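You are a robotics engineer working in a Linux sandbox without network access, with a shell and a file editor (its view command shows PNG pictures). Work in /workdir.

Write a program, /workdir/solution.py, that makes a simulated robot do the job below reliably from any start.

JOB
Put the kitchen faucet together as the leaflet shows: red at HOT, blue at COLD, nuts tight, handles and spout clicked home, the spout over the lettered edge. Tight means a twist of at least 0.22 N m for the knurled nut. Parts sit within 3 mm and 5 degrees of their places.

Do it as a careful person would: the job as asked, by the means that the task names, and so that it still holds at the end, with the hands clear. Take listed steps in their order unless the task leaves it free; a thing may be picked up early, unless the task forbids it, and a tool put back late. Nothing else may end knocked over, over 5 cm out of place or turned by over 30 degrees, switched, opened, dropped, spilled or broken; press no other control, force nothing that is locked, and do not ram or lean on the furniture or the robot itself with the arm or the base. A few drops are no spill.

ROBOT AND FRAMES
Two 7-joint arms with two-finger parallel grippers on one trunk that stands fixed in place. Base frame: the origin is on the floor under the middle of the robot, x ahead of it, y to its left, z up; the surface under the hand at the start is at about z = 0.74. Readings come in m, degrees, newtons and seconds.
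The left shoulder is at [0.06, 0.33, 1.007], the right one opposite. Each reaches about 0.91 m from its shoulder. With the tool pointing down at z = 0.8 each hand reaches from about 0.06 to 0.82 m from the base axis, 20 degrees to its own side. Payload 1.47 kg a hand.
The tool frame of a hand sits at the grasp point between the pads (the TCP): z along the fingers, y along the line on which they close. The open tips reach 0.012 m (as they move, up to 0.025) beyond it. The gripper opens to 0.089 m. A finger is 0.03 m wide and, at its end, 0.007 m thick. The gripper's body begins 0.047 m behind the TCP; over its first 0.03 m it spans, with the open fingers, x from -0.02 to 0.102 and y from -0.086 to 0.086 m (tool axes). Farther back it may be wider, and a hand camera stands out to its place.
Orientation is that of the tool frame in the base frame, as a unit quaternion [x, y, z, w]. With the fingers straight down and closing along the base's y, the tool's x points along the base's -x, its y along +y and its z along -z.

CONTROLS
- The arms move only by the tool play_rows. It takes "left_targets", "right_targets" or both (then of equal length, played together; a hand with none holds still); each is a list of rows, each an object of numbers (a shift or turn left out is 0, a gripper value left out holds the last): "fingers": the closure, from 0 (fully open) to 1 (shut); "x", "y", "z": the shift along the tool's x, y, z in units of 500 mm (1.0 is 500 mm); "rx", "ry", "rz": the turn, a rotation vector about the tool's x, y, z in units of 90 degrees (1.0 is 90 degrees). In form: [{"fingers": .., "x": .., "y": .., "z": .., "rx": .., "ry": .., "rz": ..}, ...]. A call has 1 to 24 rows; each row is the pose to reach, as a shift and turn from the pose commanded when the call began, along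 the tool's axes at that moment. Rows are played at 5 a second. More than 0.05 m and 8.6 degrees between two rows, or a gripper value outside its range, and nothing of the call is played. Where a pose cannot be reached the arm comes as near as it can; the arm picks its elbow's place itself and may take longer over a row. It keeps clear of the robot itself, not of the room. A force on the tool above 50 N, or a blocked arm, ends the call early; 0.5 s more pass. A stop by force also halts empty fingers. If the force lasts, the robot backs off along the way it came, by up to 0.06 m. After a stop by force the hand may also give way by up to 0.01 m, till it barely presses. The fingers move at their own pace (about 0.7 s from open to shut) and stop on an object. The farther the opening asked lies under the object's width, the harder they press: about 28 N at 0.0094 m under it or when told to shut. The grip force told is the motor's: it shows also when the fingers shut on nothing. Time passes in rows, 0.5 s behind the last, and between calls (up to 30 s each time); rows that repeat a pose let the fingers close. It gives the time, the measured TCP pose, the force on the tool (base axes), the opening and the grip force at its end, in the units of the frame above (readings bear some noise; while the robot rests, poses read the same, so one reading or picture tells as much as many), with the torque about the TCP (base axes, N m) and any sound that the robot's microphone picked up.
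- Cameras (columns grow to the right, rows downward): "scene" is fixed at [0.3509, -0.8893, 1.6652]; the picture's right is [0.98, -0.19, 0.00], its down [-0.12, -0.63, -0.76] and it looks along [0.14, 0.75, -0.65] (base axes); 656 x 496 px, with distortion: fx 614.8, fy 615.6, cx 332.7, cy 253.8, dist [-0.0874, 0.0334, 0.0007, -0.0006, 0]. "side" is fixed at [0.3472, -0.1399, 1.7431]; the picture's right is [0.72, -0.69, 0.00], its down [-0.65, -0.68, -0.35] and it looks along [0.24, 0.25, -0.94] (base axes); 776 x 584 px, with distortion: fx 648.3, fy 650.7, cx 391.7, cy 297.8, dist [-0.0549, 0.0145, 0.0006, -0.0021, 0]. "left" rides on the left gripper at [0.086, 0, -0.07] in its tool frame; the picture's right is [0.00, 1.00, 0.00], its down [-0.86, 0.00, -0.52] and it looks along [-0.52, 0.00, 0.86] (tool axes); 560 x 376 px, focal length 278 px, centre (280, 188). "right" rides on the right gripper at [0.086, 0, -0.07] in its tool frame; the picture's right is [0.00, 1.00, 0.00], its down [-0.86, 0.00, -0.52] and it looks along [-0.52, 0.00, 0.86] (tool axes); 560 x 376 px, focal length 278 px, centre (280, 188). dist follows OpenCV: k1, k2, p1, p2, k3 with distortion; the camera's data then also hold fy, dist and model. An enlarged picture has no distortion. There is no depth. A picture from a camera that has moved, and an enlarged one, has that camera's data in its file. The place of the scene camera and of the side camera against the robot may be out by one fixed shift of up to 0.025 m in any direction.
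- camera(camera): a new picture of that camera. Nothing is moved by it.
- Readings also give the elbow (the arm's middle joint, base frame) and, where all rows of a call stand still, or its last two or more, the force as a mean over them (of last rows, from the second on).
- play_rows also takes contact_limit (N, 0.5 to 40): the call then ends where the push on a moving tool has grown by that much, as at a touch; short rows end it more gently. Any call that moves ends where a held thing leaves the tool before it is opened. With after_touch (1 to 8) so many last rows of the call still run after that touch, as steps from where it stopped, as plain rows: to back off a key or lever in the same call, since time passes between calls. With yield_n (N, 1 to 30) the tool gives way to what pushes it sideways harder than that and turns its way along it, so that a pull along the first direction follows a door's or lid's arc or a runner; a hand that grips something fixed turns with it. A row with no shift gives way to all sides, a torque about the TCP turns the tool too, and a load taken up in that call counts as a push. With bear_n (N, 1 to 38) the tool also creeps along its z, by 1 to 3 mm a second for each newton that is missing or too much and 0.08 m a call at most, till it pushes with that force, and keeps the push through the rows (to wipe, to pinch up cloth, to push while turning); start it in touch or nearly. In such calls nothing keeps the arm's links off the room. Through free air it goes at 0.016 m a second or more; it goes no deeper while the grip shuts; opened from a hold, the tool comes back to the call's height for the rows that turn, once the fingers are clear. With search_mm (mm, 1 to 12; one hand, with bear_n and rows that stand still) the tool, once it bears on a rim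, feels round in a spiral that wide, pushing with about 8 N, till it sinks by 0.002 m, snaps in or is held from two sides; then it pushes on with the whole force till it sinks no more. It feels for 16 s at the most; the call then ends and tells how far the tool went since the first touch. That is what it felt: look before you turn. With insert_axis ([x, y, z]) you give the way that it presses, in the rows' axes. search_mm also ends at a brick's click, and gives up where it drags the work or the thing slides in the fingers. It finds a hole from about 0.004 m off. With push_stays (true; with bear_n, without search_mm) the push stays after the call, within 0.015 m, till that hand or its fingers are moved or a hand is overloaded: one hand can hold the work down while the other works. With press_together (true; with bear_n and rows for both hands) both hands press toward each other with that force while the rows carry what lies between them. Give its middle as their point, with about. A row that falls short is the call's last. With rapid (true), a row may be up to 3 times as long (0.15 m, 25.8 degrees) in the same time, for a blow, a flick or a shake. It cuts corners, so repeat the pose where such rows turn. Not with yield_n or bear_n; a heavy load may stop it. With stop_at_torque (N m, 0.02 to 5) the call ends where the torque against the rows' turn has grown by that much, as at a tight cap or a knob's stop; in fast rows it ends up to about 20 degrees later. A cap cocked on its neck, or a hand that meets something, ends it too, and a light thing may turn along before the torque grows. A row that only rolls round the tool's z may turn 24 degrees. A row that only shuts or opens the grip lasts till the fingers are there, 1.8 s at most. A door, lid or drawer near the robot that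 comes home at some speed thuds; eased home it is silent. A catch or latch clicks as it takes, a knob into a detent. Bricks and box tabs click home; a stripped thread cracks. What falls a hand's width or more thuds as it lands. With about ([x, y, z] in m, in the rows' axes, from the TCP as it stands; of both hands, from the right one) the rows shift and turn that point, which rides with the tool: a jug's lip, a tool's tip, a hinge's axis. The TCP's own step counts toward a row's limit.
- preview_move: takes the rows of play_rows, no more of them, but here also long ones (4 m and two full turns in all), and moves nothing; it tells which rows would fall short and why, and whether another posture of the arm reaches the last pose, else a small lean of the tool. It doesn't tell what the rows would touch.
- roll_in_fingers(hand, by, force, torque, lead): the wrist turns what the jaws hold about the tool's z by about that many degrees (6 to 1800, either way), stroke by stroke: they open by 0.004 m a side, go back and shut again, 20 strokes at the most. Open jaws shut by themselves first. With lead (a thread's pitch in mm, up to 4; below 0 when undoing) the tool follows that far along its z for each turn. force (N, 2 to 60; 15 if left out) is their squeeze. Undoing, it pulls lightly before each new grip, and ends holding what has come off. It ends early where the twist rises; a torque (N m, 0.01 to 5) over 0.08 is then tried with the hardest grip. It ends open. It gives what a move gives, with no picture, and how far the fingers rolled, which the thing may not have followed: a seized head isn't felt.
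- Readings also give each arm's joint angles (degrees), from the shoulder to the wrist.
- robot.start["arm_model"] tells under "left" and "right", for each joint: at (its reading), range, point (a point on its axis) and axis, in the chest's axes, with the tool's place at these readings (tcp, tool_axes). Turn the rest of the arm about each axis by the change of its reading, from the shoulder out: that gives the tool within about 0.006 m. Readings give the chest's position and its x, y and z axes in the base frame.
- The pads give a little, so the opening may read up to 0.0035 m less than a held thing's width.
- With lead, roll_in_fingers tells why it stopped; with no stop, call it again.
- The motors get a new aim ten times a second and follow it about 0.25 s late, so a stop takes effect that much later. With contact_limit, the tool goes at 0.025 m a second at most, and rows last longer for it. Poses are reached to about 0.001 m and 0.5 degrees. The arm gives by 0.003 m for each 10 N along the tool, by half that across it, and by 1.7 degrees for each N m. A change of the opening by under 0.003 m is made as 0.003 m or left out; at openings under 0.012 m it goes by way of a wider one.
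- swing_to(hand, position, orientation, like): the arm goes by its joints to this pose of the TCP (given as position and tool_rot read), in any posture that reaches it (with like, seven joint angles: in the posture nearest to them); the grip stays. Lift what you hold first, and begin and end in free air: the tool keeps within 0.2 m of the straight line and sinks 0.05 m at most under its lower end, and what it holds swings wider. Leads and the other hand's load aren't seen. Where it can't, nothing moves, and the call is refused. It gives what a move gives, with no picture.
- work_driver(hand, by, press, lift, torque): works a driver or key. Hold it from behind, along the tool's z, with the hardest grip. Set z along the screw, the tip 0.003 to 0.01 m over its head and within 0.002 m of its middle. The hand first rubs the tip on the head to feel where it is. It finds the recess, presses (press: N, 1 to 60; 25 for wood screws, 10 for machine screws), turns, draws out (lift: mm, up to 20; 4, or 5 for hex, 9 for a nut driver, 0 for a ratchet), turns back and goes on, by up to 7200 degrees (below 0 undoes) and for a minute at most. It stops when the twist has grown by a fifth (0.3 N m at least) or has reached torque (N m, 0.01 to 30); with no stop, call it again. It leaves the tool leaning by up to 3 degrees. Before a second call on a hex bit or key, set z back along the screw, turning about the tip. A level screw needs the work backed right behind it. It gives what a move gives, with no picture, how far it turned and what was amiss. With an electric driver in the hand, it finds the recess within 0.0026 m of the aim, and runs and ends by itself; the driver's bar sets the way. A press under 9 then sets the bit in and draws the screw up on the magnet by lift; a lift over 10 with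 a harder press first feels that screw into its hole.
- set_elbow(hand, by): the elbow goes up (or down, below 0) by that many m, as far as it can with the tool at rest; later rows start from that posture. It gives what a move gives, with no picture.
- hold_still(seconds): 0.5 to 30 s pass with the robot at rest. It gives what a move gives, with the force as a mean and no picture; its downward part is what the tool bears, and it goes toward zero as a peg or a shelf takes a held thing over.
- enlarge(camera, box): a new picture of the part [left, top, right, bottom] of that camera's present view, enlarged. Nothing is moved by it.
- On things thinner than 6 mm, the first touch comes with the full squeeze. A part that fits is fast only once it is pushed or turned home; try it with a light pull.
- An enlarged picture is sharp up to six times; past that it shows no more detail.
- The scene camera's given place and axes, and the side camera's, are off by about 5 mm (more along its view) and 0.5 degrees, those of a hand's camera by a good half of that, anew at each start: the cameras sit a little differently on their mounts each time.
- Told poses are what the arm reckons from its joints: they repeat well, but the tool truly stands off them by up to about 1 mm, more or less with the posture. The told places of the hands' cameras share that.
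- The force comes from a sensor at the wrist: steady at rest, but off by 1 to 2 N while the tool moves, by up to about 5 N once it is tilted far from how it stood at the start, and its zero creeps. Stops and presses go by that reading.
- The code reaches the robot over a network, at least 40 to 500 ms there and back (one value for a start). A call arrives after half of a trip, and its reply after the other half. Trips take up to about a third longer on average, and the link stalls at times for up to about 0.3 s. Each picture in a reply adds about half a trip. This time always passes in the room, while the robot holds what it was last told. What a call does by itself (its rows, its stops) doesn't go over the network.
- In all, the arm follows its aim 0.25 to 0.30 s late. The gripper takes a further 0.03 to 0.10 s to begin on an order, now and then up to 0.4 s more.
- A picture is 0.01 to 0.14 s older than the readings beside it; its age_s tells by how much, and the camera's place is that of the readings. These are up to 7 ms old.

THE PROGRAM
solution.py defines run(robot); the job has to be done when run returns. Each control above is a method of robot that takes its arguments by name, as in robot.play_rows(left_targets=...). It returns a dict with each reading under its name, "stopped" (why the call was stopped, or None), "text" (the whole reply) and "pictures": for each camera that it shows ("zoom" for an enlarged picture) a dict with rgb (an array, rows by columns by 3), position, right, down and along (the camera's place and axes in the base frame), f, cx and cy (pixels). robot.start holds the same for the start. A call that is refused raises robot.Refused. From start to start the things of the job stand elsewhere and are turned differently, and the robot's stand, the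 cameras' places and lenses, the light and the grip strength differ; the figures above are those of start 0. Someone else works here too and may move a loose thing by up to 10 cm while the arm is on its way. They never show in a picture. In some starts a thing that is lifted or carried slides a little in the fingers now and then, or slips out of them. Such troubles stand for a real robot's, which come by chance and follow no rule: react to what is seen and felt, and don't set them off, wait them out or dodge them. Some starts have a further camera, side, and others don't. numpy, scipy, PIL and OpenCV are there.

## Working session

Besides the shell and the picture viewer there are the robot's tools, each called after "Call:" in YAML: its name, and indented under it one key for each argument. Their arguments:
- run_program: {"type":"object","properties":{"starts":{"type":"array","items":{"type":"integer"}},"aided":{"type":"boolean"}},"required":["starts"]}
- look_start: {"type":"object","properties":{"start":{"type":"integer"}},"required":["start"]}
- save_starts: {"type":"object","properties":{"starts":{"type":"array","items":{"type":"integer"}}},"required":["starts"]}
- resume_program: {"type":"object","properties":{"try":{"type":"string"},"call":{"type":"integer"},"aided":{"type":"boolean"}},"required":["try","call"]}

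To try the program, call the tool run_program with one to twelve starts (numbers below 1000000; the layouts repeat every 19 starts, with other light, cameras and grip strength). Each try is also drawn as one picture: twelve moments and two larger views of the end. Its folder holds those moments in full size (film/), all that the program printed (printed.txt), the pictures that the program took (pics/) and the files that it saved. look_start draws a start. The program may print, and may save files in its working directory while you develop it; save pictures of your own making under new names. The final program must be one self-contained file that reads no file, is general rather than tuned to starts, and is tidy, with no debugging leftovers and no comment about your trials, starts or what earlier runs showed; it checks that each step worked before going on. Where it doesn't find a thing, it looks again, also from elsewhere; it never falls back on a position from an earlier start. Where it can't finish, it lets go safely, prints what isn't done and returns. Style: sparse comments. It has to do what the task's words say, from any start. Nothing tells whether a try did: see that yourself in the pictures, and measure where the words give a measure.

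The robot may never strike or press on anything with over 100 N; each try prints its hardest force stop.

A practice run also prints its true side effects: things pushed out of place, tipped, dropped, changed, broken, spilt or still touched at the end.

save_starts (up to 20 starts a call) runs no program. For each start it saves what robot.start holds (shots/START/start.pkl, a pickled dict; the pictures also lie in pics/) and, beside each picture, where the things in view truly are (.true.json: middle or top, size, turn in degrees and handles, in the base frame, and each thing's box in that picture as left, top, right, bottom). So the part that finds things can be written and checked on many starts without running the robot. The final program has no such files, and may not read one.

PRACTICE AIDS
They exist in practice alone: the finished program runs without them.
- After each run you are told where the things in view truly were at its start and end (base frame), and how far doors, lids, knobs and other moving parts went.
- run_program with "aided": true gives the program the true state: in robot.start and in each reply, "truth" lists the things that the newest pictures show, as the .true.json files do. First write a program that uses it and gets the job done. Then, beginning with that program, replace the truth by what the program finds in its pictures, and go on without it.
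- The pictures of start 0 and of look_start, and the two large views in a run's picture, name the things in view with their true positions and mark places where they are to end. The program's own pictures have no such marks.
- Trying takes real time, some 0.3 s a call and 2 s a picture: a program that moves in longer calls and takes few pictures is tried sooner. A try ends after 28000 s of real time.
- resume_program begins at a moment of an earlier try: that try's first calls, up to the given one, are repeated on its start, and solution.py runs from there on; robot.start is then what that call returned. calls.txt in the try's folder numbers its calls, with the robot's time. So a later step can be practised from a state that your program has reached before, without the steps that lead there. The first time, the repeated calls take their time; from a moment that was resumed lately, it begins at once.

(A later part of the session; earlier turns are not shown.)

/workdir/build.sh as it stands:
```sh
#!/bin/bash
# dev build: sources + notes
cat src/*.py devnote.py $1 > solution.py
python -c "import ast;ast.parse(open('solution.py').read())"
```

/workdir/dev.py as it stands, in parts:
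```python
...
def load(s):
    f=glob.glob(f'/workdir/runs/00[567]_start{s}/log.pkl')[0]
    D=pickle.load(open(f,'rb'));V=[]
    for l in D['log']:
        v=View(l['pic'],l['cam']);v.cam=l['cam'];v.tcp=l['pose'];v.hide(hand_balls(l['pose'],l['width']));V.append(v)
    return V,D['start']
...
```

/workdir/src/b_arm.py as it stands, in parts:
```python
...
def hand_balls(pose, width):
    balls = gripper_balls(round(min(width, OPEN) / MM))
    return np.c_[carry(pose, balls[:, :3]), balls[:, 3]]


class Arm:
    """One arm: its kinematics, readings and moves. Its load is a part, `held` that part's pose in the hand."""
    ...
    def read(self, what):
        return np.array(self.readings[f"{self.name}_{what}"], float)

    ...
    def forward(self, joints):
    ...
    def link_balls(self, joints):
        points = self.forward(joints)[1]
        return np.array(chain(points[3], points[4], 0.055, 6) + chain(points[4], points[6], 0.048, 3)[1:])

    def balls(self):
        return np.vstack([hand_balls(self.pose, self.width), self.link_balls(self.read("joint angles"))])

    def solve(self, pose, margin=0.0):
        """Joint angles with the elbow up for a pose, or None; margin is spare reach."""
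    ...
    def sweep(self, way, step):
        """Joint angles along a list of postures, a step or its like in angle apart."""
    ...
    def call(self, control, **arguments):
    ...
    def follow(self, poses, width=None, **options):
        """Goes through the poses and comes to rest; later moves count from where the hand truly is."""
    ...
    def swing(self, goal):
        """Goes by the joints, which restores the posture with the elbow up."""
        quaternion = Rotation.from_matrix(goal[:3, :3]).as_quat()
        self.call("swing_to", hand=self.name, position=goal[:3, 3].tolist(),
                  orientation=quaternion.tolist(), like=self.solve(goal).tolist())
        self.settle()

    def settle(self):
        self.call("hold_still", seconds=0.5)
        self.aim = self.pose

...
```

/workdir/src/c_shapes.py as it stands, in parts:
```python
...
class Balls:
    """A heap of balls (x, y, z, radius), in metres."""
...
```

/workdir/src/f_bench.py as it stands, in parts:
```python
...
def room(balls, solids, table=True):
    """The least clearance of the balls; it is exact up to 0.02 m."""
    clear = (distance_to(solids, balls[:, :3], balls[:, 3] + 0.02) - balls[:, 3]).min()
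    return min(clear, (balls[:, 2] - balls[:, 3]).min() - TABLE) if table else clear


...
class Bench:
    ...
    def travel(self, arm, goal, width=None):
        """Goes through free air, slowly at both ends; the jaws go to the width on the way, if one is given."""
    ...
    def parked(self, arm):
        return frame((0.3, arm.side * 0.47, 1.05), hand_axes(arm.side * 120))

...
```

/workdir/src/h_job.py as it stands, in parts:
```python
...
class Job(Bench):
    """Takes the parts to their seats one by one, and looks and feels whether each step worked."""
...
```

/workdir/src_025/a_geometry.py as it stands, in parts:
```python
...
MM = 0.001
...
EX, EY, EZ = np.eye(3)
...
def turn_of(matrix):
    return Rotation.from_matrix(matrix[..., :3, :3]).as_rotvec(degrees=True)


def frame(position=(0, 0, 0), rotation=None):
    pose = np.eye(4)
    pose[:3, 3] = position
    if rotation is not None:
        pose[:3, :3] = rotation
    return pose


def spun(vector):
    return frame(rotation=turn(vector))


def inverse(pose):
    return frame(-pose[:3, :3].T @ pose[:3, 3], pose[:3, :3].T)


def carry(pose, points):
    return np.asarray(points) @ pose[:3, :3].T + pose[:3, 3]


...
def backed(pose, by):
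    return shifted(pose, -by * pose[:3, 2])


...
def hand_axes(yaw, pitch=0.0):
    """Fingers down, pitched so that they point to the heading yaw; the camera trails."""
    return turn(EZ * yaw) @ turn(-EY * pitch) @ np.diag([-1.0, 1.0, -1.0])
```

```bash
cd /workdir && for s in 39 40 41 42 43; do echo "=== $s"; grep -v "register\|  push\|rolled" runs/026_start$s/notes.txt | cut -c1-200 | awk '/DONE collar/{f=1} f' | head -48; done
```

```text
=== 39
   DONE collar 980.900
   take spout right 0.040 [0. 0. 0.] 30.754 30.000 [ 0.65 -0.02  0.8 ]
   travel left 35 [ -9.4 -41.6 -14.6 137.2  -9.7  83.6 -79.2] [-30.3  -39.96   0.   137.56  -0.    82.4  -90.29] 0.721
   travel right 30 [ -25.    53.1   32.8   65.7    4.3   73.7 -108.8] [  -6.18   49.44    0.     63.71   29.83   78.63 -121.  ] 1.267
  confirm#31 spout s=0.24 d=[ 1.26 -2.16 -0.02] r=[0.22 0.1  2.29] yaw 32.4 tilt 2.4 | true-fit [-0.35  1.58  0.43] yaw -60.0 tilt 3
   gripped 0.018 0.018 27.8 [-0.9  0.1  0.9]
   travel right 21 [ -5.1  32.7  32.3  95.8  11.9  38.7 -62.8] [ 21.34  28.84   0.    94.64  35.85  43.59 -77.37] 0.752
   travel left 25 [  34.7  -14.6    6.9  121.9  -18.4   44.  -143.1] [  42.25  -14.36    0.    121.55  -20.76   44.75 -141.56] 1.075
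   travel left 49 [ 9.3 12.9 -8.1 94.1 48.5 77.6 78.5] [ 2.3  12.62  0.   94.45 46.63 76.41 79.31] 1.112
  hold#32 spout s=0.28 d=[0.26 1.64 0.27] r=[-0.76  0.2  -1.42] yaw -1.6 tilt 1.1 | true-fit [ 0.64 -0.22  0.54] yaw -91.0 tilt 1
    [right play_rows t=1053 p=[647.8 -28.7 871.8]] stopped in row 5 (right hand): touch | 
   lowered 0.199 [-0.4  -0.07  0.3 ]
   travel left 14 [ 32.3  16.8  -7.3  64.1   6.7  92.7 146.2] [ 26.89  16.69   0.    64.13   4.37  92.47 147.35] 0.560
  square#33 spout s=0.19 d=[-0.23  0.56 -0.99] r=[-0.48  0.01 -0.11] yaw -0.2 tilt 0.1 | true-fit [ 1.06 -0.05  1.44] yaw -90.0 tilt 0
    [right play_rows t=1068 p=[647.4 -29.2 870.4]]  | snap
   travel left 46 [  21.3   27.5   28.7   61.3  -20.1   90.  -119. ] [  39.45   25.43    0.     61.53   -6.5    88.39 -125.62] 0.591
  review#34 spout s=0.21 d=[ 0.22  0.3  -0.22] r=[-0.12  0.02 -0.06] yaw -0.1 tilt 0.1 | true-fit [ 0.02 -0.05  0.9 ] yaw -90.0 tilt 0
   DONE spout 1086.300
   take spout right 0.040 [0. 0. 0.] 29.889 30.000 [ 0.65 -0.02  0.8 ]
   travel left 25 [-19.6 -40.2  -7.5 137.   -5.   82.9 -84.9] [-30.3  -39.96   0.   137.56  -0.    82.4  -90.29] 2.693
   travel right 10 [ -6.3  22.   31.1 108.6  15.2  29.5 -51.2] [ 22.13  19.48   0.   107.15  33.51  33.53 -62.86] 0.505
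  confirm#35 spout s=0.20 d=[ 0.13 -0.17  0.03] r=[ 0.18  0.03 -0.24] yaw -0.3 tilt 0.1 | true-fit [-0.11  0.11  0.87] yaw -90.0 tilt 0
    [right play_rows t=1104 p=[644.9 -28.5 871.1]] stopped in row 7 (right hand): touch | 
=== 40
   DONE collar 1189.100
   take spout right 0.040 [0. 0. 0.] 31.454 30.000 [0.7  0.03 0.8 ]
   travel left 31 [  4.8 -44.7 -23.9 136.7 -16.5  85.7 -71.1] [-30.32 -39.98   0.   137.57   0.01  82.41 -90.3 ] 0.458
   travel right 49 [  -7.8   51.7   10.4   62.6   25.4   67.3 -102.8] [  -1.99   51.49    0.     61.95   33.8    69.75 -106.13] 0.601
  confirm#38 spout s=0.20 d=[ 1.66 -2.54  0.01] r=[-0.21 -0.13  4.02] yaw 34.7 tilt 2.5 | true-fit [-1.58  2.94  0.51] yaw -59.0 tilt 3
   gripped 0.018 0.018 28.4 [-1.7 -0.6 -0.6]
   travel right 19 [ 22.3  38.3   4.5  82.1  23.2  37.1 -50.6] [ 25.7   38.09   0.    82.04  27.43  37.8  -52.73] 0.734
   travel left 25 [  50.5  -13.   -15.7  120.3  -20.9   42.6 -149.3] [  32.93  -12.51    0.    120.59  -14.78   41.16 -153.57] 2.090
   travel left 49 [ 19.8  26.9 -32.7  77.8  58.2  91.3  73.5] [-3.25 23.57  0.   79.09 45.3  83.32 78.74] 1.271
  hold#39 spout s=0.34 d=[1.36 2.34 0.36] r=[-0.48  0.37 -1.53] yaw -1.4 tilt 0.8 | true-fit [-0.3   0.53  0.79] yaw -91.0 tilt 1
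    [right play_rows t=1272 p=[695.   21.2 872.1]] stopped in row 5 (right hand): touch | 
   lowered 0.291 [ 0.3  -0.05  1.93]
   travel left 10 [ 42.9  18.9 -37.6  80.7  31.6  77.1 107.3] [ 13.18  15.73   0.    81.35  19.23  73.54 114.23] 0.270
  square#40 spout s=0.22 d=[-0.14  0.08 -0.45] r=[-0.2  -0.04  0.4 ] yaw 0.5 tilt 0.1 | true-fit [-0.4   0.9   0.82] yaw -90.0 tilt 0
    [right play_rows t=1287 p=[694.9  20.9 870.8]]  | snap
   travel left 47 [  32.3   24.6   -2.1   63.1   -3.2   85.6 -149.4] [  30.94   24.37    0.     63.6    -4.12   85.17 -148.94] 0.548
  review#41 spout s=0.25 d=[ 0.1  -0.25 -0.41] r=[-0.01 -0.01  0.27] yaw 0.2 tilt 0.0 | true-fit [0.48 0.9  1.09] yaw -90.0 tilt 0
   DONE spout 1306.000
   take spout left 0.040 [0. 0. 0.] 30.013 30.000 [0.7  0.03 0.8 ]
   travel right 27 [-12.2 -41.8 -12.6 137.7  -8.3  83.2 -80.4] [-30.22 -39.95   0.   137.54  -0.    82.41 -90.24] 1.703
   travel left 38 [ 26.5  28.   -9.   94.4  37.5  40.1 -66. ] [ 19.    27.38   0.    95.35  31.95  38.09 -62.87] 1.450
  confirm#42 spout s=0.28 d=[0.07 0.78 0.02] r=[-0.    0.03 -0.95] yaw -0.7 tilt 0.0 | true-fit [0.41 0.13 1.07] yaw -90.0 tilt 0
    [left play_rows t=1331 p=[695.3  38.  871.8]] stopped in row 8 (left hand): touch | 
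=== 41
   DONE collar 895.800
   take spout right 0.040 [0. 0. 0.] 30.192 30.000 [ 0.65 -0.12  0.8 ]
   travel left 34 [ -8.3 -41.8 -14.8 137.  -10.2  83.8 -78.5] [-30.31 -39.99   0.   137.58  -0.01  82.41 -90.29] 2.406
   travel right 23 [-35.4  34.5  27.3  96.2  19.2  46.8 -84.1] [-13.25  31.69   0.    95.17  38.22  52.17 -95.28] 0.563
  confirm#31 spout s=0.23 d=[-1.22 -1.75  0.03] r=[ 0.07 -0.08 -2.18] yaw 146.7 tilt 2.4 | true-fit [1.36 1.14 0.3 ] yaw 59.0 tilt 3
   gripped 0.018 0.018 28.2 [ 0.2  1.  -0.4]
   travel right 46 [ 34.8  50.6  -9.5  54.4 -18.6  90.3 120.3] [ 30.03  50.01   0.    54.57 -25.35  91.48 123.13] 0.878
   travel left 33 [-29.3 -26.3  35.6 109.9  42.8  74.1 120.5] [ 19.78 -20.43   0.   112.3   23.09  63.7  133.98] 2.078
   travel left 53 [  36.2  -31.8   27.2  132.   -24.9   47.6 -119.1] [  71.55  -26.95    0.    130.1   -44.53   57.3  -105.04] 1.117
  hold#32 spout s=0.35 d=[ 0.08 -4.1  -2.53] r=[ 4.06 -0.19  0.04] yaw 0.0 tilt 3.9 | true-fit [-0.14  0.05  0.49] yaw -90.0 tilt 4
   travel left 55 [ 20.4 -23.9  26.5 115.7  -2.   63.6 -58.5] [ 11.59  -6.55   0.   115.18  48.01  58.26  95.01] 210.304
   travel left 37 [ 20.4 -23.9  26.5 115.7  -2.   63.6 -58.5] [  0.97 -11.91   0.   115.01  46.52  69.51  91.8 ] 236.026
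   travel left 40 [ 20.4 -23.9  26.5 115.6  -2.   63.6 -58.5] [ 22.99 -21.45   0.   132.34  42.81  38.76 116.11] 153.817
   travel left 38 [ 20.4 -23.9  26.5 115.7  -2.   63.6 -58.5] [-13.81 -13.94   0.   109.79  45.2   85.01  86.71] 296.746
  hold#33 spout s=0.31 d=[ 0.06 -0.3  -0.38] r=[ 0.03 -0.39 -0.07] yaw -0.1 tilt 0.4 | true-fit [0.6  0.32 0.69] yaw -90.0 tilt 0
    [right play_rows t=994 p=[ 650.  -109.7  873.7]] stopped in row 5 (right hand): touch | 
   lowered -0.075 [-0.51 -0.37  2.3 ]
   travel left 37 [ 19.9 -23.5  26.6 115.5  -1.2  63.8 -56. ] [ 12.19  -5.23   0.   119.3   50.75  54.3   90.49] 220.833
   travel left 36 [ 19.9 -23.5  26.6 115.5  -1.2  63.8 -56. ] [  1.57 -11.31   0.   119.97  48.22  65.32  87.8 ] 240.828
   travel left 39 [ 19.9 -23.5  26.6 115.5  -1.2  63.8 -56. ] [ 24.03 -19.67   0.   136.29  47.85  34.05 110.38] 168.434
   travel left 39 [ 19.9 -23.5  26.6 115.5  -1.2  63.8 -56. ] [ 13.69 -32.5    0.   140.78  44.6   46.7  109.44] 176.290
  square#34 spout s=0.00 d=[ 1.93 13.82  0.31] r=[  0.28   0.31 -18.06] yaw -18.2 tilt 0.1 | true-fit [ -1.53 -13.8    0.67] yaw -90.0 tilt 0
   travel left 37 [ 19.9 -23.5  26.6 115.5  -1.2  63.8 -56. ] [ 12.19  -5.23   0.   119.3   50.75  54.3   90.49] 220.833
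   travel left 36 [ 19.9 -23.5  26.6 115.5  -1.2  63.8 -56. ] [  1.57 -11.31   0.   119.97  48.22  65.32  87.8 ] 240.828
   travel left 39 [ 19.9 -23.5  26.6 115.5  -1.2  63.8 -56. ] [ 24.03 -19.67   0.   136.29  47.85  34.05 110.38] 168.434
   travel left 39 [ 19.9 -23.5  26.6 115.5  -1.2  63.8 -56. ] [ 13.69 -32.5    0.   140.78  44.6   46.7  109.44] 176.290
  square#35 spout s=0.00 d=[ 1.98 13.93  0.41] r=[  0.17   0.42 -18.04] yaw -18.2 tilt 0.0 | true-fit [ -1.53 -13.9    0.68] yaw -90.0 tilt 0
   travel left 37 [ 19.9 -23.5  26.6 115.5  -1.2  63.8 -56. ] [ 12.2   -5.24   0.   119.32  50.76  54.28  90.47] 220.822
   travel left 36 [ 19.9 -23.5  26.6 115.5  -1.2  63.8 -56. ] [  1.58 -11.32   0.   120.    48.23  65.3   87.79] 240.807
   travel left 39 [ 19.9 -23.5  26.6 115.5  -1.2  63.8 -56. ] [ 24.03 -19.68   0.   136.31  47.86  34.04 110.37] 168.442
   travel left 39 [ 19.9 -23.5  26.6 115.5  -1.2  63.8 -56. ] [ 13.7  -32.51   0.   140.81  44.61  46.69 109.43] 176.290
  square#36 spout s=0.00 d=[ 1.98 13.92  0.41] r=[  0.17   0.42 -18.03] yaw -18.2 tilt 0.0 | true-fit [ -1.53 -13.9    0.68] yaw -90.0 tilt 0
    [right play_rows t=1029 p=[ 650.1 -110.3  872.5]]  | snap
   travel left 47 [ -1.5  -5.3  13.1 119.4  52.6  55.1  89. ] [ 12.24  -5.25   0.   119.42  50.81  54.2   90.42] 0.808
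  review#37 spout s=0.21 d=[-0.05 -0.3  -0.36] r=[ 0.09 -0.06  0.1 ] yaw 0.1 tilt 0.1 | true-fit [-0.21  0.51  1.04] yaw -90.0 tilt 0
   DONE spout 1047.000
   take spout right 0.040 [0. 0. 0.] 29.925 30.000 [ 0.65 -0.12  0.8 ]
   travel left 33 [ -4.2 -42.8 -18.  137.1 -12.1  84.6 -75.8] [-30.31 -39.99   0.   137.58  -0.01  82.41 -90.29] 2.112
=== 42
   DONE collar 1148.800
   take spout right 0.040 [0. 0. 0.] 30.931 30.000 [0.65 0.03 0.8 ]
   travel left 32 [-21.5 -40.5  -6.  137.6  -4.   83.  -85.5] [-30.29 -40.     0.   137.58  -0.    82.41 -90.26] 2.223
   travel right 29 [ -23.7   54.4   37.8   66.8    0.7   71.1 -104.3] [  -1.88   48.73    0.     65.4    31.01   76.02 -118.29] 1.209
  confirm#32 spout s=0.18 d=[ 0.21 -0.08  0.04] r=[ 0.35  0.26 -0.71] yaw 29.6 tilt 2.5 | true-fit [ 0.2  -0.6   0.86] yaw -60.0 tilt 3
   gripped 0.018 0.018 27.9 [-2.3  0.   2.8]
   travel right 21 [ -1.2  37.1  34.1  90.6   5.4  38.1 -54.6] [ 25.68  32.57   0.    89.28  33.94  42.99 -71.39] 1.461
   travel left 25 [  24.4  -20.9   11.   127.4  -11.2   42.6 -152.9] [  36.92  -20.61    0.    127.33  -17.21   43.51 -148.67] 0.961
   travel left 50 [-3.5 12.8  0.2 93.5 45.6 80.8 75.7] [-3.38 12.86  0.   93.39 45.63 80.88 76.08] 1.006
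  hold#33 spout s=0.31 d=[-0.61 -0.7   0.48] r=[-0.54  0.06  3.  ] yaw 2.8 tilt 0.5 | true-fit [ 0.94 -0.05  0.67] yaw -87.0 tilt 1
   travel left 47 [  23.4  -14.3   19.   119.1  -21.6   51.4 -126.7] [  45.09  -13.57    0.    119.1   -28.7    53.5  -121.86] 2.163
  hold#34 spout s=0.26 d=[-0.02 -0.41 -0.08] r=[-0.16  0.03  0.63] yaw 0.8 tilt 0.2 | true-fit [ 0.66 -0.18 -0.06] yaw -90.0 tilt 0
    [right play_rows t=1262 p=[647.2  20.7 871.6]] stopped in row 4 (right hand): touch | 
   lowered 0.783 [-0.01 -0.17 -0.09]
   travel left 48 [  3.3   5.4  11.9  94.9  18.1  69.9 115.3] [ 14.53   5.28   0.    94.86  19.34  70.22 114.5 ] 0.242
  square#35 spout s=0.27 d=[ 0.51  0.28 -1.09] r=[ 0.09 -0.02 -0.73] yaw -0.7 tilt 0.2 | true-fit [ 0.51 -0.32  0.83] yaw -90.0 tilt 0
    [right play_rows t=1292 p=[647.1  20.8 869.8]]  | snap
   travel left 47 [   4.4   16.2   36.1   78.4  -14.6   82.2 -139.5] [  33.6    13.56    0.     78.92   -4.49   80.86 -145.92] 0.810
  review#36 spout s=0.21 d=[-0.    0.37 -0.4 ] r=[-0.04 -0.06 -0.42] yaw -0.5 tilt 0.1 | true-fit [ 1.   -0.17  1.08] yaw -91.0 tilt 0
   DONE spout 1315.000
   take spout left 0.040 [0. 0. 0.] 30.062 30.000 [0.65 0.03 0.8 ]
   travel right 26 [-34.3 -40.6   3.  137.6   1.8  82.8 -92.2] [-30.23 -39.95   0.   137.56   0.    82.38 -90.26] 3.074
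   travel left 33 [ -4.8  21.1  28.3 108.9  18.2  30.4 -54.9] [ 21.    18.91   0.   107.85  34.53  34.07 -65.14] 0.650
  confirm#37 spout s=0.22 d=[0.03 0.25 0.  ] r=[-0.12  0.   -0.04] yaw -0.5 tilt 0.2 | true-fit [ 0.97 -0.42  1.08] yaw -91.0 tilt 0
   gripped 0.018 0.018 27.6 [-3.5  2.8  0.9]
   SWIVEL [-4.   5.   0.7] [-0.26  0.18 -0.31]
   SWIVEL [-4.7  4.5  0.8] [-0.13 -0.21 -0.17]
   SWIVEL [-2.8  3.2  0.8] [-0.13 -0.06 -0.19]
   SWIVEL [-4.1  4.9  0.8] [-0.18 -0.12 -0.21]
    [left play_rows t=1362 p=[632.3  50.9 905.8]]  | pop
   travel right 27 [  5.6  33.8  36.9  53.8 -13.1  92.9 125.5] [ 25.94  30.07   0.    54.15   7.2   92.24 116.41] 2.359
  review#38 spout s=0.11 d=[ 1.15 -6.41 -0.24] r=[ 0.15 -0.1   7.94] yaw 17.1 tilt 0.2 | true-fit [-4.98  9.24  0.23] yaw -87.0 tilt 3
=== 43
   DONE collar 1110.600
   take spout right 0.040 [0. 0. 0.] 30.055 30.000 [ 0.65 -0.02  0.8 ]
   travel left 30 [ -9.8 -41.2 -14.1 137.   -9.5  83.4 -79.6] [-30.25 -39.96   0.   137.56  -0.01  82.4  -90.22] 2.256
   travel right 49 [-28.   44.4  32.   81.4   9.5  59.8 -99.6] [  -5.63   40.38    0.     79.88   33.3    65.63 -112.17] 0.470
  confirm#31 spout s=0.23 d=[-0.17 -0.17 -0.06] r=[ 0.01 -0.07  0.19] yaw 0.6 tilt 1.8 | true-fit [-1.1  -0.05  1.33] yaw -90.0 tilt 1
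   gripped 0.018 0.018 27.9 [ 0.6 -0.2  2.9]
   travel right 20 [ -6.8  38.6  34.8  86.6   9.4  49.7 -75.6] [ 19.    33.97   0.    84.94  34.83  56.06 -89.87] 1.565
   travel left 26 [  29.6   -6.7   18.8  111.4  -27.2   55.3 -119.5] [  49.38   -6.24    0.    111.42  -29.99   55.83 -117.66] 1.247
   travel left 48 [  4.9  -3.    1.3 115.2  50.1  59.9  87.9] [  6.22  -3.25   0.   115.28  49.67  59.82  88.16] 1.262
  hold#32 spout s=0.30 d=[-0.09  0.61  0.8 ] r=[-0.75  0.18  0.6 ] yaw 0.2 tilt 0.8 | true-fit [-0.52  0.43 -0.26] yaw -90.0 tilt 1
    [right play_rows t=1206 p=[650.3 -29.5 872. ]] stopped in row 4 (right hand): touch | 
   lowered 0.555 [ 0.08 -0.01  2.21]
   travel left 52 [  21.1   15.2   25.4   54.9  -10.8  104.1 -153. ] [  39.04   14.08    0.     55.14   -3.35  103.45 -156.92] 0.379
  square#33 spout s=0.28 d=[-0.25  0.02 -0.14] r=[-0.52  0.05  0.27] yaw 0.6 tilt 0.3 | true-fit [-0.42  0.54  0.43] yaw -90.0 tilt 0
    [right play_rows t=1238 p=[650.2 -30.2 870.4]]  | snap
   travel left 46 [ 31.4  30.   -9.6  54.4  12.   92.7 113.8] [ 25.73  29.8    0.    54.52   7.2   92.17 116.25] 0.330
  review#34 spout s=0.23 d=[-0.03 -0.15 -0.15] r=[-0.09 -0.07  0.47] yaw 0.5 tilt 0.1 | true-fit [-0.78 -0.32  0.83] yaw -90.0 tilt 0
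   DONE spout 1259.900
   take spout right 0.040 [0. 0. 0.] 29.909 30.000 [ 0.65 -0.02  0.8 ]
   travel left 27 [ 12.5 -48.2 -28.5 137.1 -20.6  87.4 -66.3] [-30.25 -39.96   0.   137.56  -0.01  82.4  -90.22] 2.644
   travel right 24 [-11.3  35.7  36.   87.9  10.6  52.8 -78.8] [ 15.93  31.15   0.    86.24  34.14  58.88 -91.72] 0.471
  confirm#35 spout s=0.17 d=[-0.08 -0.14 -0.04] r=[-0.04 -0.05  0.28] yaw 0.8 tilt 0.2 | true-fit [-0.71 -0.18  0.87] yaw -90.0 tilt 0
    [right play_rows t=1285 p=[650.  -30.5 874. ]] stopped in row 6 (right hand): touch | 
```

```bash
cd /workdir && cat > x_probe.py <<'E'
def run(robot):
    job=Job(robot);L,R=job.arms
    print(L.limits.tolist(), L.points.round(3).tolist())
    def show(tag,arm): print(tag,arm.name,'t',job.readings['clock'],arm.read('joint angles'),arm.read('elbow'),arm.pose[:3,3]/MM)
    def rows_of(arm,poses):
        rows=[]
        for pose in poses:
            step = inverse(arm.aim) @ pose
            values = np.r_[step[:3, 3] / 0.5, turn_of(step) / 90]
            rows.append(dict(zip(("x", "y", "z", "rx", "ry", "rz"), map(float, values))))
        return rows
    def prev(arm,poses):
        t=_tm.time()
        r=robot.preview_move(**{arm.name+'_targets':rows_of(arm,poses)})
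        print('PREVIEW',round(_tm.time()-t,2),{k:v for k,v in r.items() if k!='pictures'})
    for a in job.arms:
        show('start',a);a.swing(job.parked(a));show('swung',a)
    goal=frame((0.62,-0.1,1.0),hand_axes(150,30))
    post=R.sweep([R.read('joint angles'),R.solve(goal)],0.005)
    poses=[R.forward(j)[0] for j in post]
    prev(R,poses[::len(poses)//22+1]+poses[-1:])
    job.travel(R,goal,0);show('travel',R);print(R.solve(goal))
    r=R.call('set_elbow',hand='right',by=0.3);print(r['text'][:600]);show('elbow',R)
    R.settle();show('settled',R)
    r=R.call('set_elbow',hand='right',by=0.3);print(r['text'][:300]);show('elbow',R)
    R.settle()
    R.follow([R.aim@spun(EZ*a) for a in range(-10,-121,-10)]);show('roll',R)
    R.follow([R.aim@spun(EZ*a) for a in range(20,121,20)]);show('rollback',R)
    # the left hand toward the right arm
    goal=frame((0.55,-0.12,1.05),hand_axes(-60,30))
    post=L.sweep([L.read('joint angles'),L.solve(goal)],0.005)
    poses=[L.forward(j)[0] for j in post]
    sub=poses[::len(poses)//22+1]+poses[-1:]
    prev(L,sub)
    for k,j in enumerate(post[::len(poses)//22+1]):
        b=np.vstack([hand_balls(L.forward(j)[0],0),L.link_balls(j)])
        print(k+1,round(room(b,[(Balls(R.balls()),np.eye(4))],False)/MM), (cdist(b[:,:3],R.balls()[:,:3])-b[:,3:]-R.balls()[:,3]).min().round(3))
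    prev(L,sub[:5])
E
./build.sh x_probe.py
```

```text
(no output)
```

Call:
run_program:
  starts: [0]
  aided: true

```text
start 0: the program crashed; ended at 9 s after 4 calls; force stops 0; side effects: none; picture: runs/027_start0/film.png
truly, at the start (base frame, m): deck plate middle [0.537, 0.049, 0.748], turned -94.0 degrees; hot cartridge middle [0.535, 0.218, 0.768], turned -162.0 degrees; cold cartridge middle [0.782, 0.248, 0.768], turned -164.0 degrees; spout collar middle [0.415, 0.086, 0.752], turned 124.0 degrees; knurled nut middle [0.481, 0.282, 0.75], turned -178.0 degrees; red capped handle middle [0.448, -0.128, 0.757], turned -95.0 degrees; knurled nut middle [0.439, 0.205, 0.75], turned -66.0 degrees; blue capped handle middle [0.506, -0.202, 0.757], turned 180.0 degrees; faucet spout middle [0.579, -0.085, 0.779], turned 58.0 degrees
truly, at the end (base frame, m): deck plate middle [0.537, 0.049, 0.748], turned -94.0 degrees; hot cartridge middle [0.535, 0.218, 0.768], turned -162.0 degrees; cold cartridge middle [0.782, 0.248, 0.768], turned -164.0 degrees; spout collar middle [0.415, 0.086, 0.752], turned 124.0 degrees; knurled nut middle [0.481, 0.282, 0.75], turned -178.0 degrees; red capped handle middle [0.448, -0.128, 0.757], turned -95.0 degrees; knurled nut middle [0.439, 0.205, 0.75], turned -66.0 degrees; blue capped handle middle [0.506, -0.202, 0.757], turned 180.0 degrees; faucet spout middle [0.579, -0.085, 0.779], turned 58.0 degrees; folded blue t-shirt middle [0.612, -0.45, 0.769], turned -89.0 degrees; folded blue t-shirt middle [0.607, -0.448, 0.749], turned -91.0 degrees
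[[-175.0, 175.0], [-116.0, 118.0], [-175.0, 175.0], [-3.0, 181.0], [-175.0, 175.0], [-95.0, 178.0], [-175.0, 175.0]] [[0.06, 0.33, 1.007], [0.06, 0.33, 1.007], [0.033, 0.532, 1.217], [0.074, 0.511, 1.243], [0.341, 0.296, 1.32], [0.341, 0.296, 1.32], [0.394, 0.242, 1.223]]
start left t 0.0 [  82.4  -44.1  -45.6  122.3  -29.9   91.6 -134.6] [0.07 0.51 1.24] [ 394.5  242.3 1072.8]
swung left t 4.5 [-29.5 -40.1  -0.6 137.7  -0.3  82.3 -90.1] [-0.07  0.26  1.26] [ 299.9  470.2 1049.6]
start right t 4.5 [  42.6  -12.9   -4.5  103.3   -1.    89.6 -141.8] [ 0.05 -0.34  1.3 ] [ 382.7  -85.2 1131.9]
swung right t 8.6 [-29.4 -40.2  -0.6 137.7  -0.5  82.3 -89.8] [-0.07 -0.26  1.27] [ 299.8 -469.9 1050.3]
Traceback (most recent call last):
  File "solution.py", line 2104, in run
    post=R.sweep([R.read('joint angles'),R.solve(goal)],0.005)
  File "solution.py", line 232, in sweep
    poses = [self.forward(joints)[0] for joints in np.linspace(start, goal, 7)]
                                                   ~~~~~~~~~~~^^^^^^^^^^^^^^^^
TypeError: unsupported operand type(s) for -: 'NoneType' and 'float'
```

```bash
cd /workdir && sed -i 's/goal=frame((0.62,-0.1,1.0),hand_axes(150,30))/goal=frame((0.62,-0.1,0.95),hand_axes(100,20))/; s/goal=frame((0.55,-0.12,1.05),hand_axes(-60,30))/goal=frame((0.50,-0.12,1.0),hand_axes(-60,30))/' x_probe.py && ./build.sh x_probe.py && python - <<'E'
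import pickle,os
os.chdir('/workdir/v')
g={};exec(open('/workdir/solution.py').read(),g)
st=pickle.load(open('/workdir/shots/0/start.pkl','rb'))
L=g['Arm'](None,st,'left');R=g['Arm'](None,st,'right')
print(R.solve(g['frame']((0.62,-0.1,0.95),g['hand_axes'](100,20))),L.solve(g['frame']((0.50,-0.12,1.0),g['hand_axes'](-60,30))))
E
```

```text
[15.44 25.33  0.   88.25 21.87 66.07 86.53] [ 44.11  11.36   0.   108.63  15.04  31.86 153.29]
```

Call:
run_program:
  starts: [0]
  aided: true

```text
start 0: the program ran to its end; ended at 30 s after 15 calls; force stops 0; side effects: none; picture: runs/028_start0/film.png
truly, at the start (base frame, m): deck plate middle [0.537, 0.049, 0.748], turned -94.0 degrees; hot cartridge middle [0.535, 0.218, 0.768], turned -162.0 degrees; cold cartridge middle [0.782, 0.248, 0.768], turned -164.0 degrees; spout collar middle [0.415, 0.086, 0.752], turned 124.0 degrees; knurled nut middle [0.481, 0.282, 0.75], turned -178.0 degrees; red capped handle middle [0.448, -0.128, 0.757], turned -95.0 degrees; knurled nut middle [0.439, 0.205, 0.75], turned -66.0 degrees; blue capped handle middle [0.506, -0.202, 0.757], turned 180.0 degrees; faucet spout middle [0.579, -0.085, 0.779], turned 58.0 degrees
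truly, at the end (base frame, m): deck plate middle [0.537, 0.049, 0.748], turned -94.0 degrees; hot cartridge middle [0.535, 0.218, 0.768], turned -162.0 degrees; cold cartridge middle [0.782, 0.248, 0.768], turned -164.0 degrees; spout collar middle [0.415, 0.086, 0.752], turned 124.0 degrees; knurled nut middle [0.481, 0.282, 0.75], turned -178.0 degrees; red capped handle middle [0.448, -0.128, 0.757], turned -95.0 degrees; knurled nut middle [0.439, 0.205, 0.75], turned -66.0 degrees; blue capped handle middle [0.506, -0.202, 0.757], turned 180.0 degrees; faucet spout middle [0.579, -0.085, 0.779], turned 58.0 degrees; faucet leaflet middle [0.875, -0.029, 0.873], turned -80.0 degrees; folded blue t-shirt middle [0.612, -0.45, 0.769], turned -89.0 degrees; folded blue t-shirt middle [0.607, -0.448, 0.749], turned -91.0 degrees
3, 0.265], 'yaw': -80.0, 'tilt': 0, 'foot_top_z': [0.74, 1.005]}, {'name': 'folded blue t-shirt', 'centre': [0.612, -0.45, 0.769], 'size': [0.286, 0.372, 0.02], 'yaw': -89.0, 'tilt': 0, 'foot_top_z': [0.756, 0.781]}, {'name': 'folded blue t-shirt', 'centre': [0.607, -0.448, 0.749], 'size': [0.286, 0.372, 0.02], 'yaw': -91.0, 'tilt': 0, 'foot_top_z': [0.736, 0.762]}]}
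1 511 0.511
2 494 0.494
3 479 0.479
4 465 0.465
5 453 0.453
6 441 0.441
7 429 0.429
8 408 0.408
9 378 0.378
10 348 0.348
11 318 0.318
12 289 0.289
13 260 0.26
14 231 0.231
15 203 0.203
16 175 0.175
17 147 0.147
18 119 0.119
19 94 0.094
20 71 0.071
21 46 0.046
22 39 0.039
PREVIEW 0.26 {'stopped': None, 'text': 'every row is in reach', 'every row is in reach': '', 'truth': [{'name': 'deck plate', 'centre': [0.537, 0.049, 0.748], 'size': [0.26, 0.054, 0.016], 'yaw': -94.0, 'tilt': 0, 'foot_top_z': [0.74, 0.756]}, {'name': 'hot cartridge', 'centre': [0.535, 0.218, 0.768], 'size': [0.028, 0.028, 0.056], 'yaw': -162.0, 'tilt': 0, 'foot_top_z': [0.74, 0.796]}, {'name': 'cold cartridge', 'centre': [0.782, 0.248, 0.768], 'size': [0.028, 0.028, 0.056], 'yaw': -164.0, 'tilt': 0, 'foot_top_z': [0.74, 0.796]}, {'name': 'spout collar', 'centre': [0.415, 0.086, 0.752], 'size': [0.041, 0.041, 0.024], 'yaw': 124.0, 'tilt': 0, 'foot_top_z': [0.74, 0.763]}, {'name': 'knurled nut', 'centre': [0.481, 0.282, 0.75], 'size': [0.042, 0.042, 0.02], 'yaw': -178.0, 'tilt': 0, 'foot_top_z': [0.74, 0.76]}, {'name': 'red capped handle', 'centre': [0.448, -0.128, 0.757], 'size': [0.056, 0.056, 0.034], 'yaw': -95.0, 'tilt': 0, 'foot_top_z': [0.74, 0.774]}, {'name': 'knurled nut', 'centre': [0.439, 0.205, 0.75], 'size': [0.042, 0.042, 0.02], 'yaw': -66.0, 'tilt': 0, 'foot_top_z': [0.74, 0.76]}, {'name': 'blue capped handle', 'centre': [0.506, -0.202, 0.757], 'size': [0.056, 0.056, 0.034], 'yaw': 180.0, 'tilt': 0, 'foot_top_z': [0.74, 0.774]}, {'name': 'faucet spout', 'centre': [0.579, -0.085, 0.779], 'size': [0.039, 0.13, 0.195], 'yaw': 58.0, 'tilt': 88, 'foot_top_z': [0.733, 0.825]}, {'name': 'faucet leaflet', 'centre': [0.875, -0.029, 0.873], 'size': [0.42, 0.193, 0.265], 'yaw': -80.0, 'tilt': 0, 'foot_top_z':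 [0.74, 1.005]}, {'name': 'folded blue t-shirt', 'centre': [0.612, -0.45, 0.769], 'size': [0.286, 0.372, 0.02], 'yaw': -89.0, 'tilt': 0, 'foot_top_z': [0.756, 0.781]}, {'name': 'folded blue t-shirt', 'centre': [0.607, -0.448, 0.749], 'size': [0.286, 0.372, 0.02], 'yaw': -91.0, 'tilt': 0, 'foot_top_z': [0.736, 0.762]}]}
```

```bash
cd /workdir && cut -c1-700 runs/028_start0/printed.txt | sed "s/'truth'.*//" | head -60; cat runs/028_start0/calls.txt
```

```text
[[-175.0, 175.0], [-116.0, 118.0], [-175.0, 175.0], [-3.0, 181.0], [-175.0, 175.0], [-95.0, 178.0], [-175.0, 175.0]] [[0.06, 0.33, 1.007], [0.06, 0.33, 1.007], [0.033, 0.532, 1.217], [0.074, 0.511, 1.243], [0.341, 0.296, 1.32], [0.341, 0.296, 1.32], [0.394, 0.242, 1.223]]
start left t 0.0 [  82.4  -44.1  -45.6  122.3  -29.9   91.6 -134.6] [0.07 0.51 1.24] [ 394.5  242.3 1072.8]
swung left t 4.6 [-29.4 -39.9  -0.5 137.5  -0.6  82.4 -89.8] [-0.07  0.26  1.26] [ 299.8  470.5 1050.2]
start right t 4.6 [  42.6  -12.9   -4.5  103.3   -1.    89.6 -141.8] [ 0.05 -0.34  1.3 ] [ 382.7  -85.2 1131.9]
swung right t 8.6 [-29.7 -40.   -0.4 137.6  -0.3  82.4 -89.9] [-0.07 -0.26  1.26] [ 300.2 -470.2 1050.2]
PREVIEW 0.26 {'stopped': None, 'text': 'every row is in reach', 'every row is in reach': '', 
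travel right t 16.8 [-7.1 27.8 28.7 89.   7.8 63.5 95.1] [ 0.24 -0.33  1.24] [618.9 -98.7 949.3]
[15.44 25.33  0.   88.25 21.87 66.07 86.53]
clock: 18.4
left_position: [0.2999, 0.4703, 1.0502]
left_tool_rot: [0.866, -0.501, -0.002, -0.001]
left_force: [0.1, 0.0, -0.4]
left_torque: [-0.01, 0.02, 0.0]
left_width: 0.0887
left_grip_force: 0.1
left_joint angles: [-29.4, -39.9, -0.4, 137.5, -0.6, 82.4, -89.8]
left_elbow: [-0.0691, 0.2579, 1.265]
right_position: [0.619, -0.0987, 0.9497]
right_tool_rot: [0.754, -0.633, -0.135, -0.112]
right_force: [-0.3, 0.1, -0.1]
right_torque: [-0.01, -0.05, -0.01]
right_width: 0.0
right_grip_force: 22.7
right_joint angles: [10.3, 25.4, 6.5, 88.5, 19.1, 65.4, 88.2]
right_elbow: [0.2291, -0.2933, 1.249]
r
elbow right t 18.4 [10.3 25.4  6.5 88.5 19.1 65.4 88.2] [ 0.23 -0.29  1.25] [619.  -98.7 949.7]
settled right t 19.7 [10.2 25.4  6.6 88.5 19.  65.3 88.3] [ 0.23 -0.29  1.25] [618.9 -98.8 949.4]
clock: 20.9
left_position: [0.2999, 0.4703, 1.0502]
left_tool_rot: [0.866, -0.501, -0.002, -0.001]
left_force: [0.0, 0.1, -0.1]
left_torque: [-0.02, 0.01, 0.01]
left_width: 0.0887
left_grip_force: 0.1
left_joint angles: [-29.4, -39.9, -0.4, 137.5, -0.6, 82.4, -89.8]
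left_elbow: [-0.0691, 0.2579, 1.2
elbow right t 20.9 [10.2 25.4  6.6 88.5 19.  65.3 88.3] [ 0.23 -0.29  1.25] [618.9 -98.8 949.5]
roll right t 26.0 [ -3.6  26.9  24.1  89.1  10.5  63.5 -26.6] [ 0.24 -0.32  1.25] [619.1 -99.2 949.2]
rollback right t 28.6 [11.4 25.2  5.3 88.7 19.3 65.4 88.2] [ 0.23 -0.29  1.25] [618.1 -99.2 949.1]
PREVIEW 0.31 {'stopped': None, 'text': 'every row is in reach', 'every row is in reach': '', 
1 511 0.511
2 494 0.494
3 479 0.479
4 465 0.465
5 453 0.453
6 441 0.441
7 429 0.429
8 408 0.408
9 378 0.378
10 348 0.348
11 318 0.318
12 289 0.289
13 260 0.26
14 231 0.231
15 203 0.203
16 175 0.175
17 147 0.147
18 119 0.119
19 94 0.094
1 3.2 s swing_to
2 4.6 s hold_still
3 7.3 s swing_to
4 8.6 s hold_still
5 9.1 s preview_move
6 14.2 s play_rows
7 16.8 s play_rows
8 18.4 s set_elbow
9 19.7 s hold_still
10 20.9 s set_elbow
11 22.3 s hold_still
12 26.0 s play_rows
13 28.6 s play_rows
14 29.0 s preview_move
15 29.4 s preview_move
```

```bash
cd /workdir && cat > t29.py <<'E'
import pickle,os,numpy as np
os.chdir('/workdir/v')
g={};exec(''.join(open('/workdir/src/'+f).read() for f in sorted(os.listdir('/workdir/src'))),g);globals().update(g)
np.set_printoptions(precision=3,suppress=True,linewidth=200)
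st=pickle.load(open('/workdir/shots/3/start.pkl','rb'))
L=Arm(None,st,'left');R=Arm(None,st,'right')
def segs(a,j):
    pose,p,ax=a.forward(np.array(j))
    return dict(upper=(p[1],p[3]),fore=(p[3],p[4]),wrist=(p[4],p[6]),hand=(p[6],backed(pose,0.05)[:3,3]),tip=(backed(pose,0.05)[:3,3],pose[:3,3]),cam=(carry(pose,[0.03,0,-0.12]),carry(pose,[0.091,0,-0.081]))),pose
for jl,jr in (([20.4,-23.9,26.5,115.7,-2.,63.6,-58.5],[34.8,50.6,-9.5,54.4,-18.6,90.3,120.3]),([15.6,-30.4,43.1,115.1,-2.2,70.,-51.],[35.8,48.5,-2.3,58.2,-26.9,84.4,114.]),([7.5,-29.4,41.4,110.9,7.6,74.5,-28.4],[35.8,48.5,-2.3,58.2,-26.9,84.4,114.])):
    a,pa=segs(L,jl);b,pb=segs(R,jr)
    print('L',pa[:3,3],pa[:3,2],'R',pb[:3,3],pb[:3,2])
    out=[]
    for n,s in a.items():
        for m,t in b.items():
            out.append((cdist(np.linspace(*s,30),np.linspace(*t,30)).min().round(3),n,m))
    print(sorted(out)[:6])
    print(room(np.vstack([hand_balls(pa,0),L.link_balls(np.array(jl))]),[(Balls(np.vstack([hand_balls(pb,0.018),R.link_balls(np.array(jr))])),np.eye(4))],False))
    print({k:np.array(v) for k,v in a.items()})
E
python t29.py
```

```text
L [ 0.366 -0.003  1.151] [ 0.409 -0.128 -0.904] R [ 0.651 -0.112  0.908] [-0.006 -0.497 -0.868]
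[(np.float64(0.111), 'cam', 'fore'), (np.float64(0.121), 'tip', 'fore'), (np.float64(0.134), 'cam', 'upper'), (np.float64(0.145), 'hand', 'fore'), (np.float64(0.205), 'tip', 'upper'), (np.float64(0.209), 'hand', 'upper')]
0.031779151384997886
{'upper': array([[ 0.06 ,  0.33 ,  1.007],
       [-0.019,  0.335,  1.294]]), 'fore': array([[-0.019,  0.335,  1.294],
       [ 0.22 ,  0.083,  1.346]]), 'wrist': array([[0.22 , 0.083, 1.346],
       [0.305, 0.016, 1.287]]), 'hand': array([[0.305, 0.016, 1.287],
       [0.346, 0.003, 1.197]]), 'tip': array([[ 0.346,  0.003,  1.197],
       [ 0.366, -0.003,  1.151]]), 'cam': array([[ 0.309, -0.017,  1.26 ],
       [ 0.308, -0.08 ,  1.226]])}
L [ 0.273 -0.042  1.146] [ 0.475 -0.043 -0.879] R [ 0.651 -0.062  0.909] [ 0.135 -0.485 -0.864]
[(np.float64(0.095), 'cam', 'fore'), (np.float64(0.095), 'cam', 'upper'), (np.float64(0.114), 'tip', 'fore'), (np.float64(0.133), 'hand', 'fore'), (np.float64(0.141), 'tip', 'upper'), (np.float64(0.147), 'hand', 'upper')]
0.015817894365742297
{'upper': array([[ 0.06 ,  0.33 ,  1.007],
       [-0.06 ,  0.327,  1.279]]), 'fore': array([[-0.06 ,  0.327,  1.279],
       [ 0.121,  0.032,  1.341]]), 'wrist': array([[ 0.121,  0.032,  1.341],
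       [ 0.202, -0.036,  1.278]]), 'hand': array([[ 0.202, -0.036,  1.278],
       [ 0.249, -0.04 ,  1.19 ]]), 'tip': array([[ 0.249, -0.04 ,  1.19 ],
       [ 0.273, -0.042,  1.146]]), 'cam': array([[ 0.207, -0.066,  1.248],
       [ 0.207, -0.125,  1.207]])}
L [ 0.299 -0.026  1.158] [ 0.344 -0.081 -0.935] R [ 0.651 -0.062  0.909] [ 0.135 -0.485 -0.864]
[(np.float64(0.104), 'cam', 'fore'), (np.float64(0.113), 'tip', 'fore'), (np.float64(0.118), 'cam', 'upper'), (np.float64(0.135), 'hand', 'fore'), (np.float64(0.161), 'tip', 'upper'), (np.float64(0.168), 'hand', 'upper')]
0.025402949492760077
{'upper': array([[ 0.06 ,  0.33 ,  1.007],
       [-0.053,  0.31 ,  1.282]]), 'fore': array([[-0.053,  0.31 ,  1.282],
       [ 0.167,  0.049,  1.366]]), 'wrist': array([[ 0.167,  0.049,  1.366],
       [ 0.248, -0.013,  1.298]]), 'hand': array([[ 0.248, -0.013,  1.298],
       [ 0.282, -0.022,  1.205]]), 'tip': array([[ 0.282, -0.022,  1.205],
       [ 0.299, -0.026,  1.158]]), 'cam': array([[ 0.265, -0.045,  1.275],
       [ 0.292, -0.107,  1.249]])}
```

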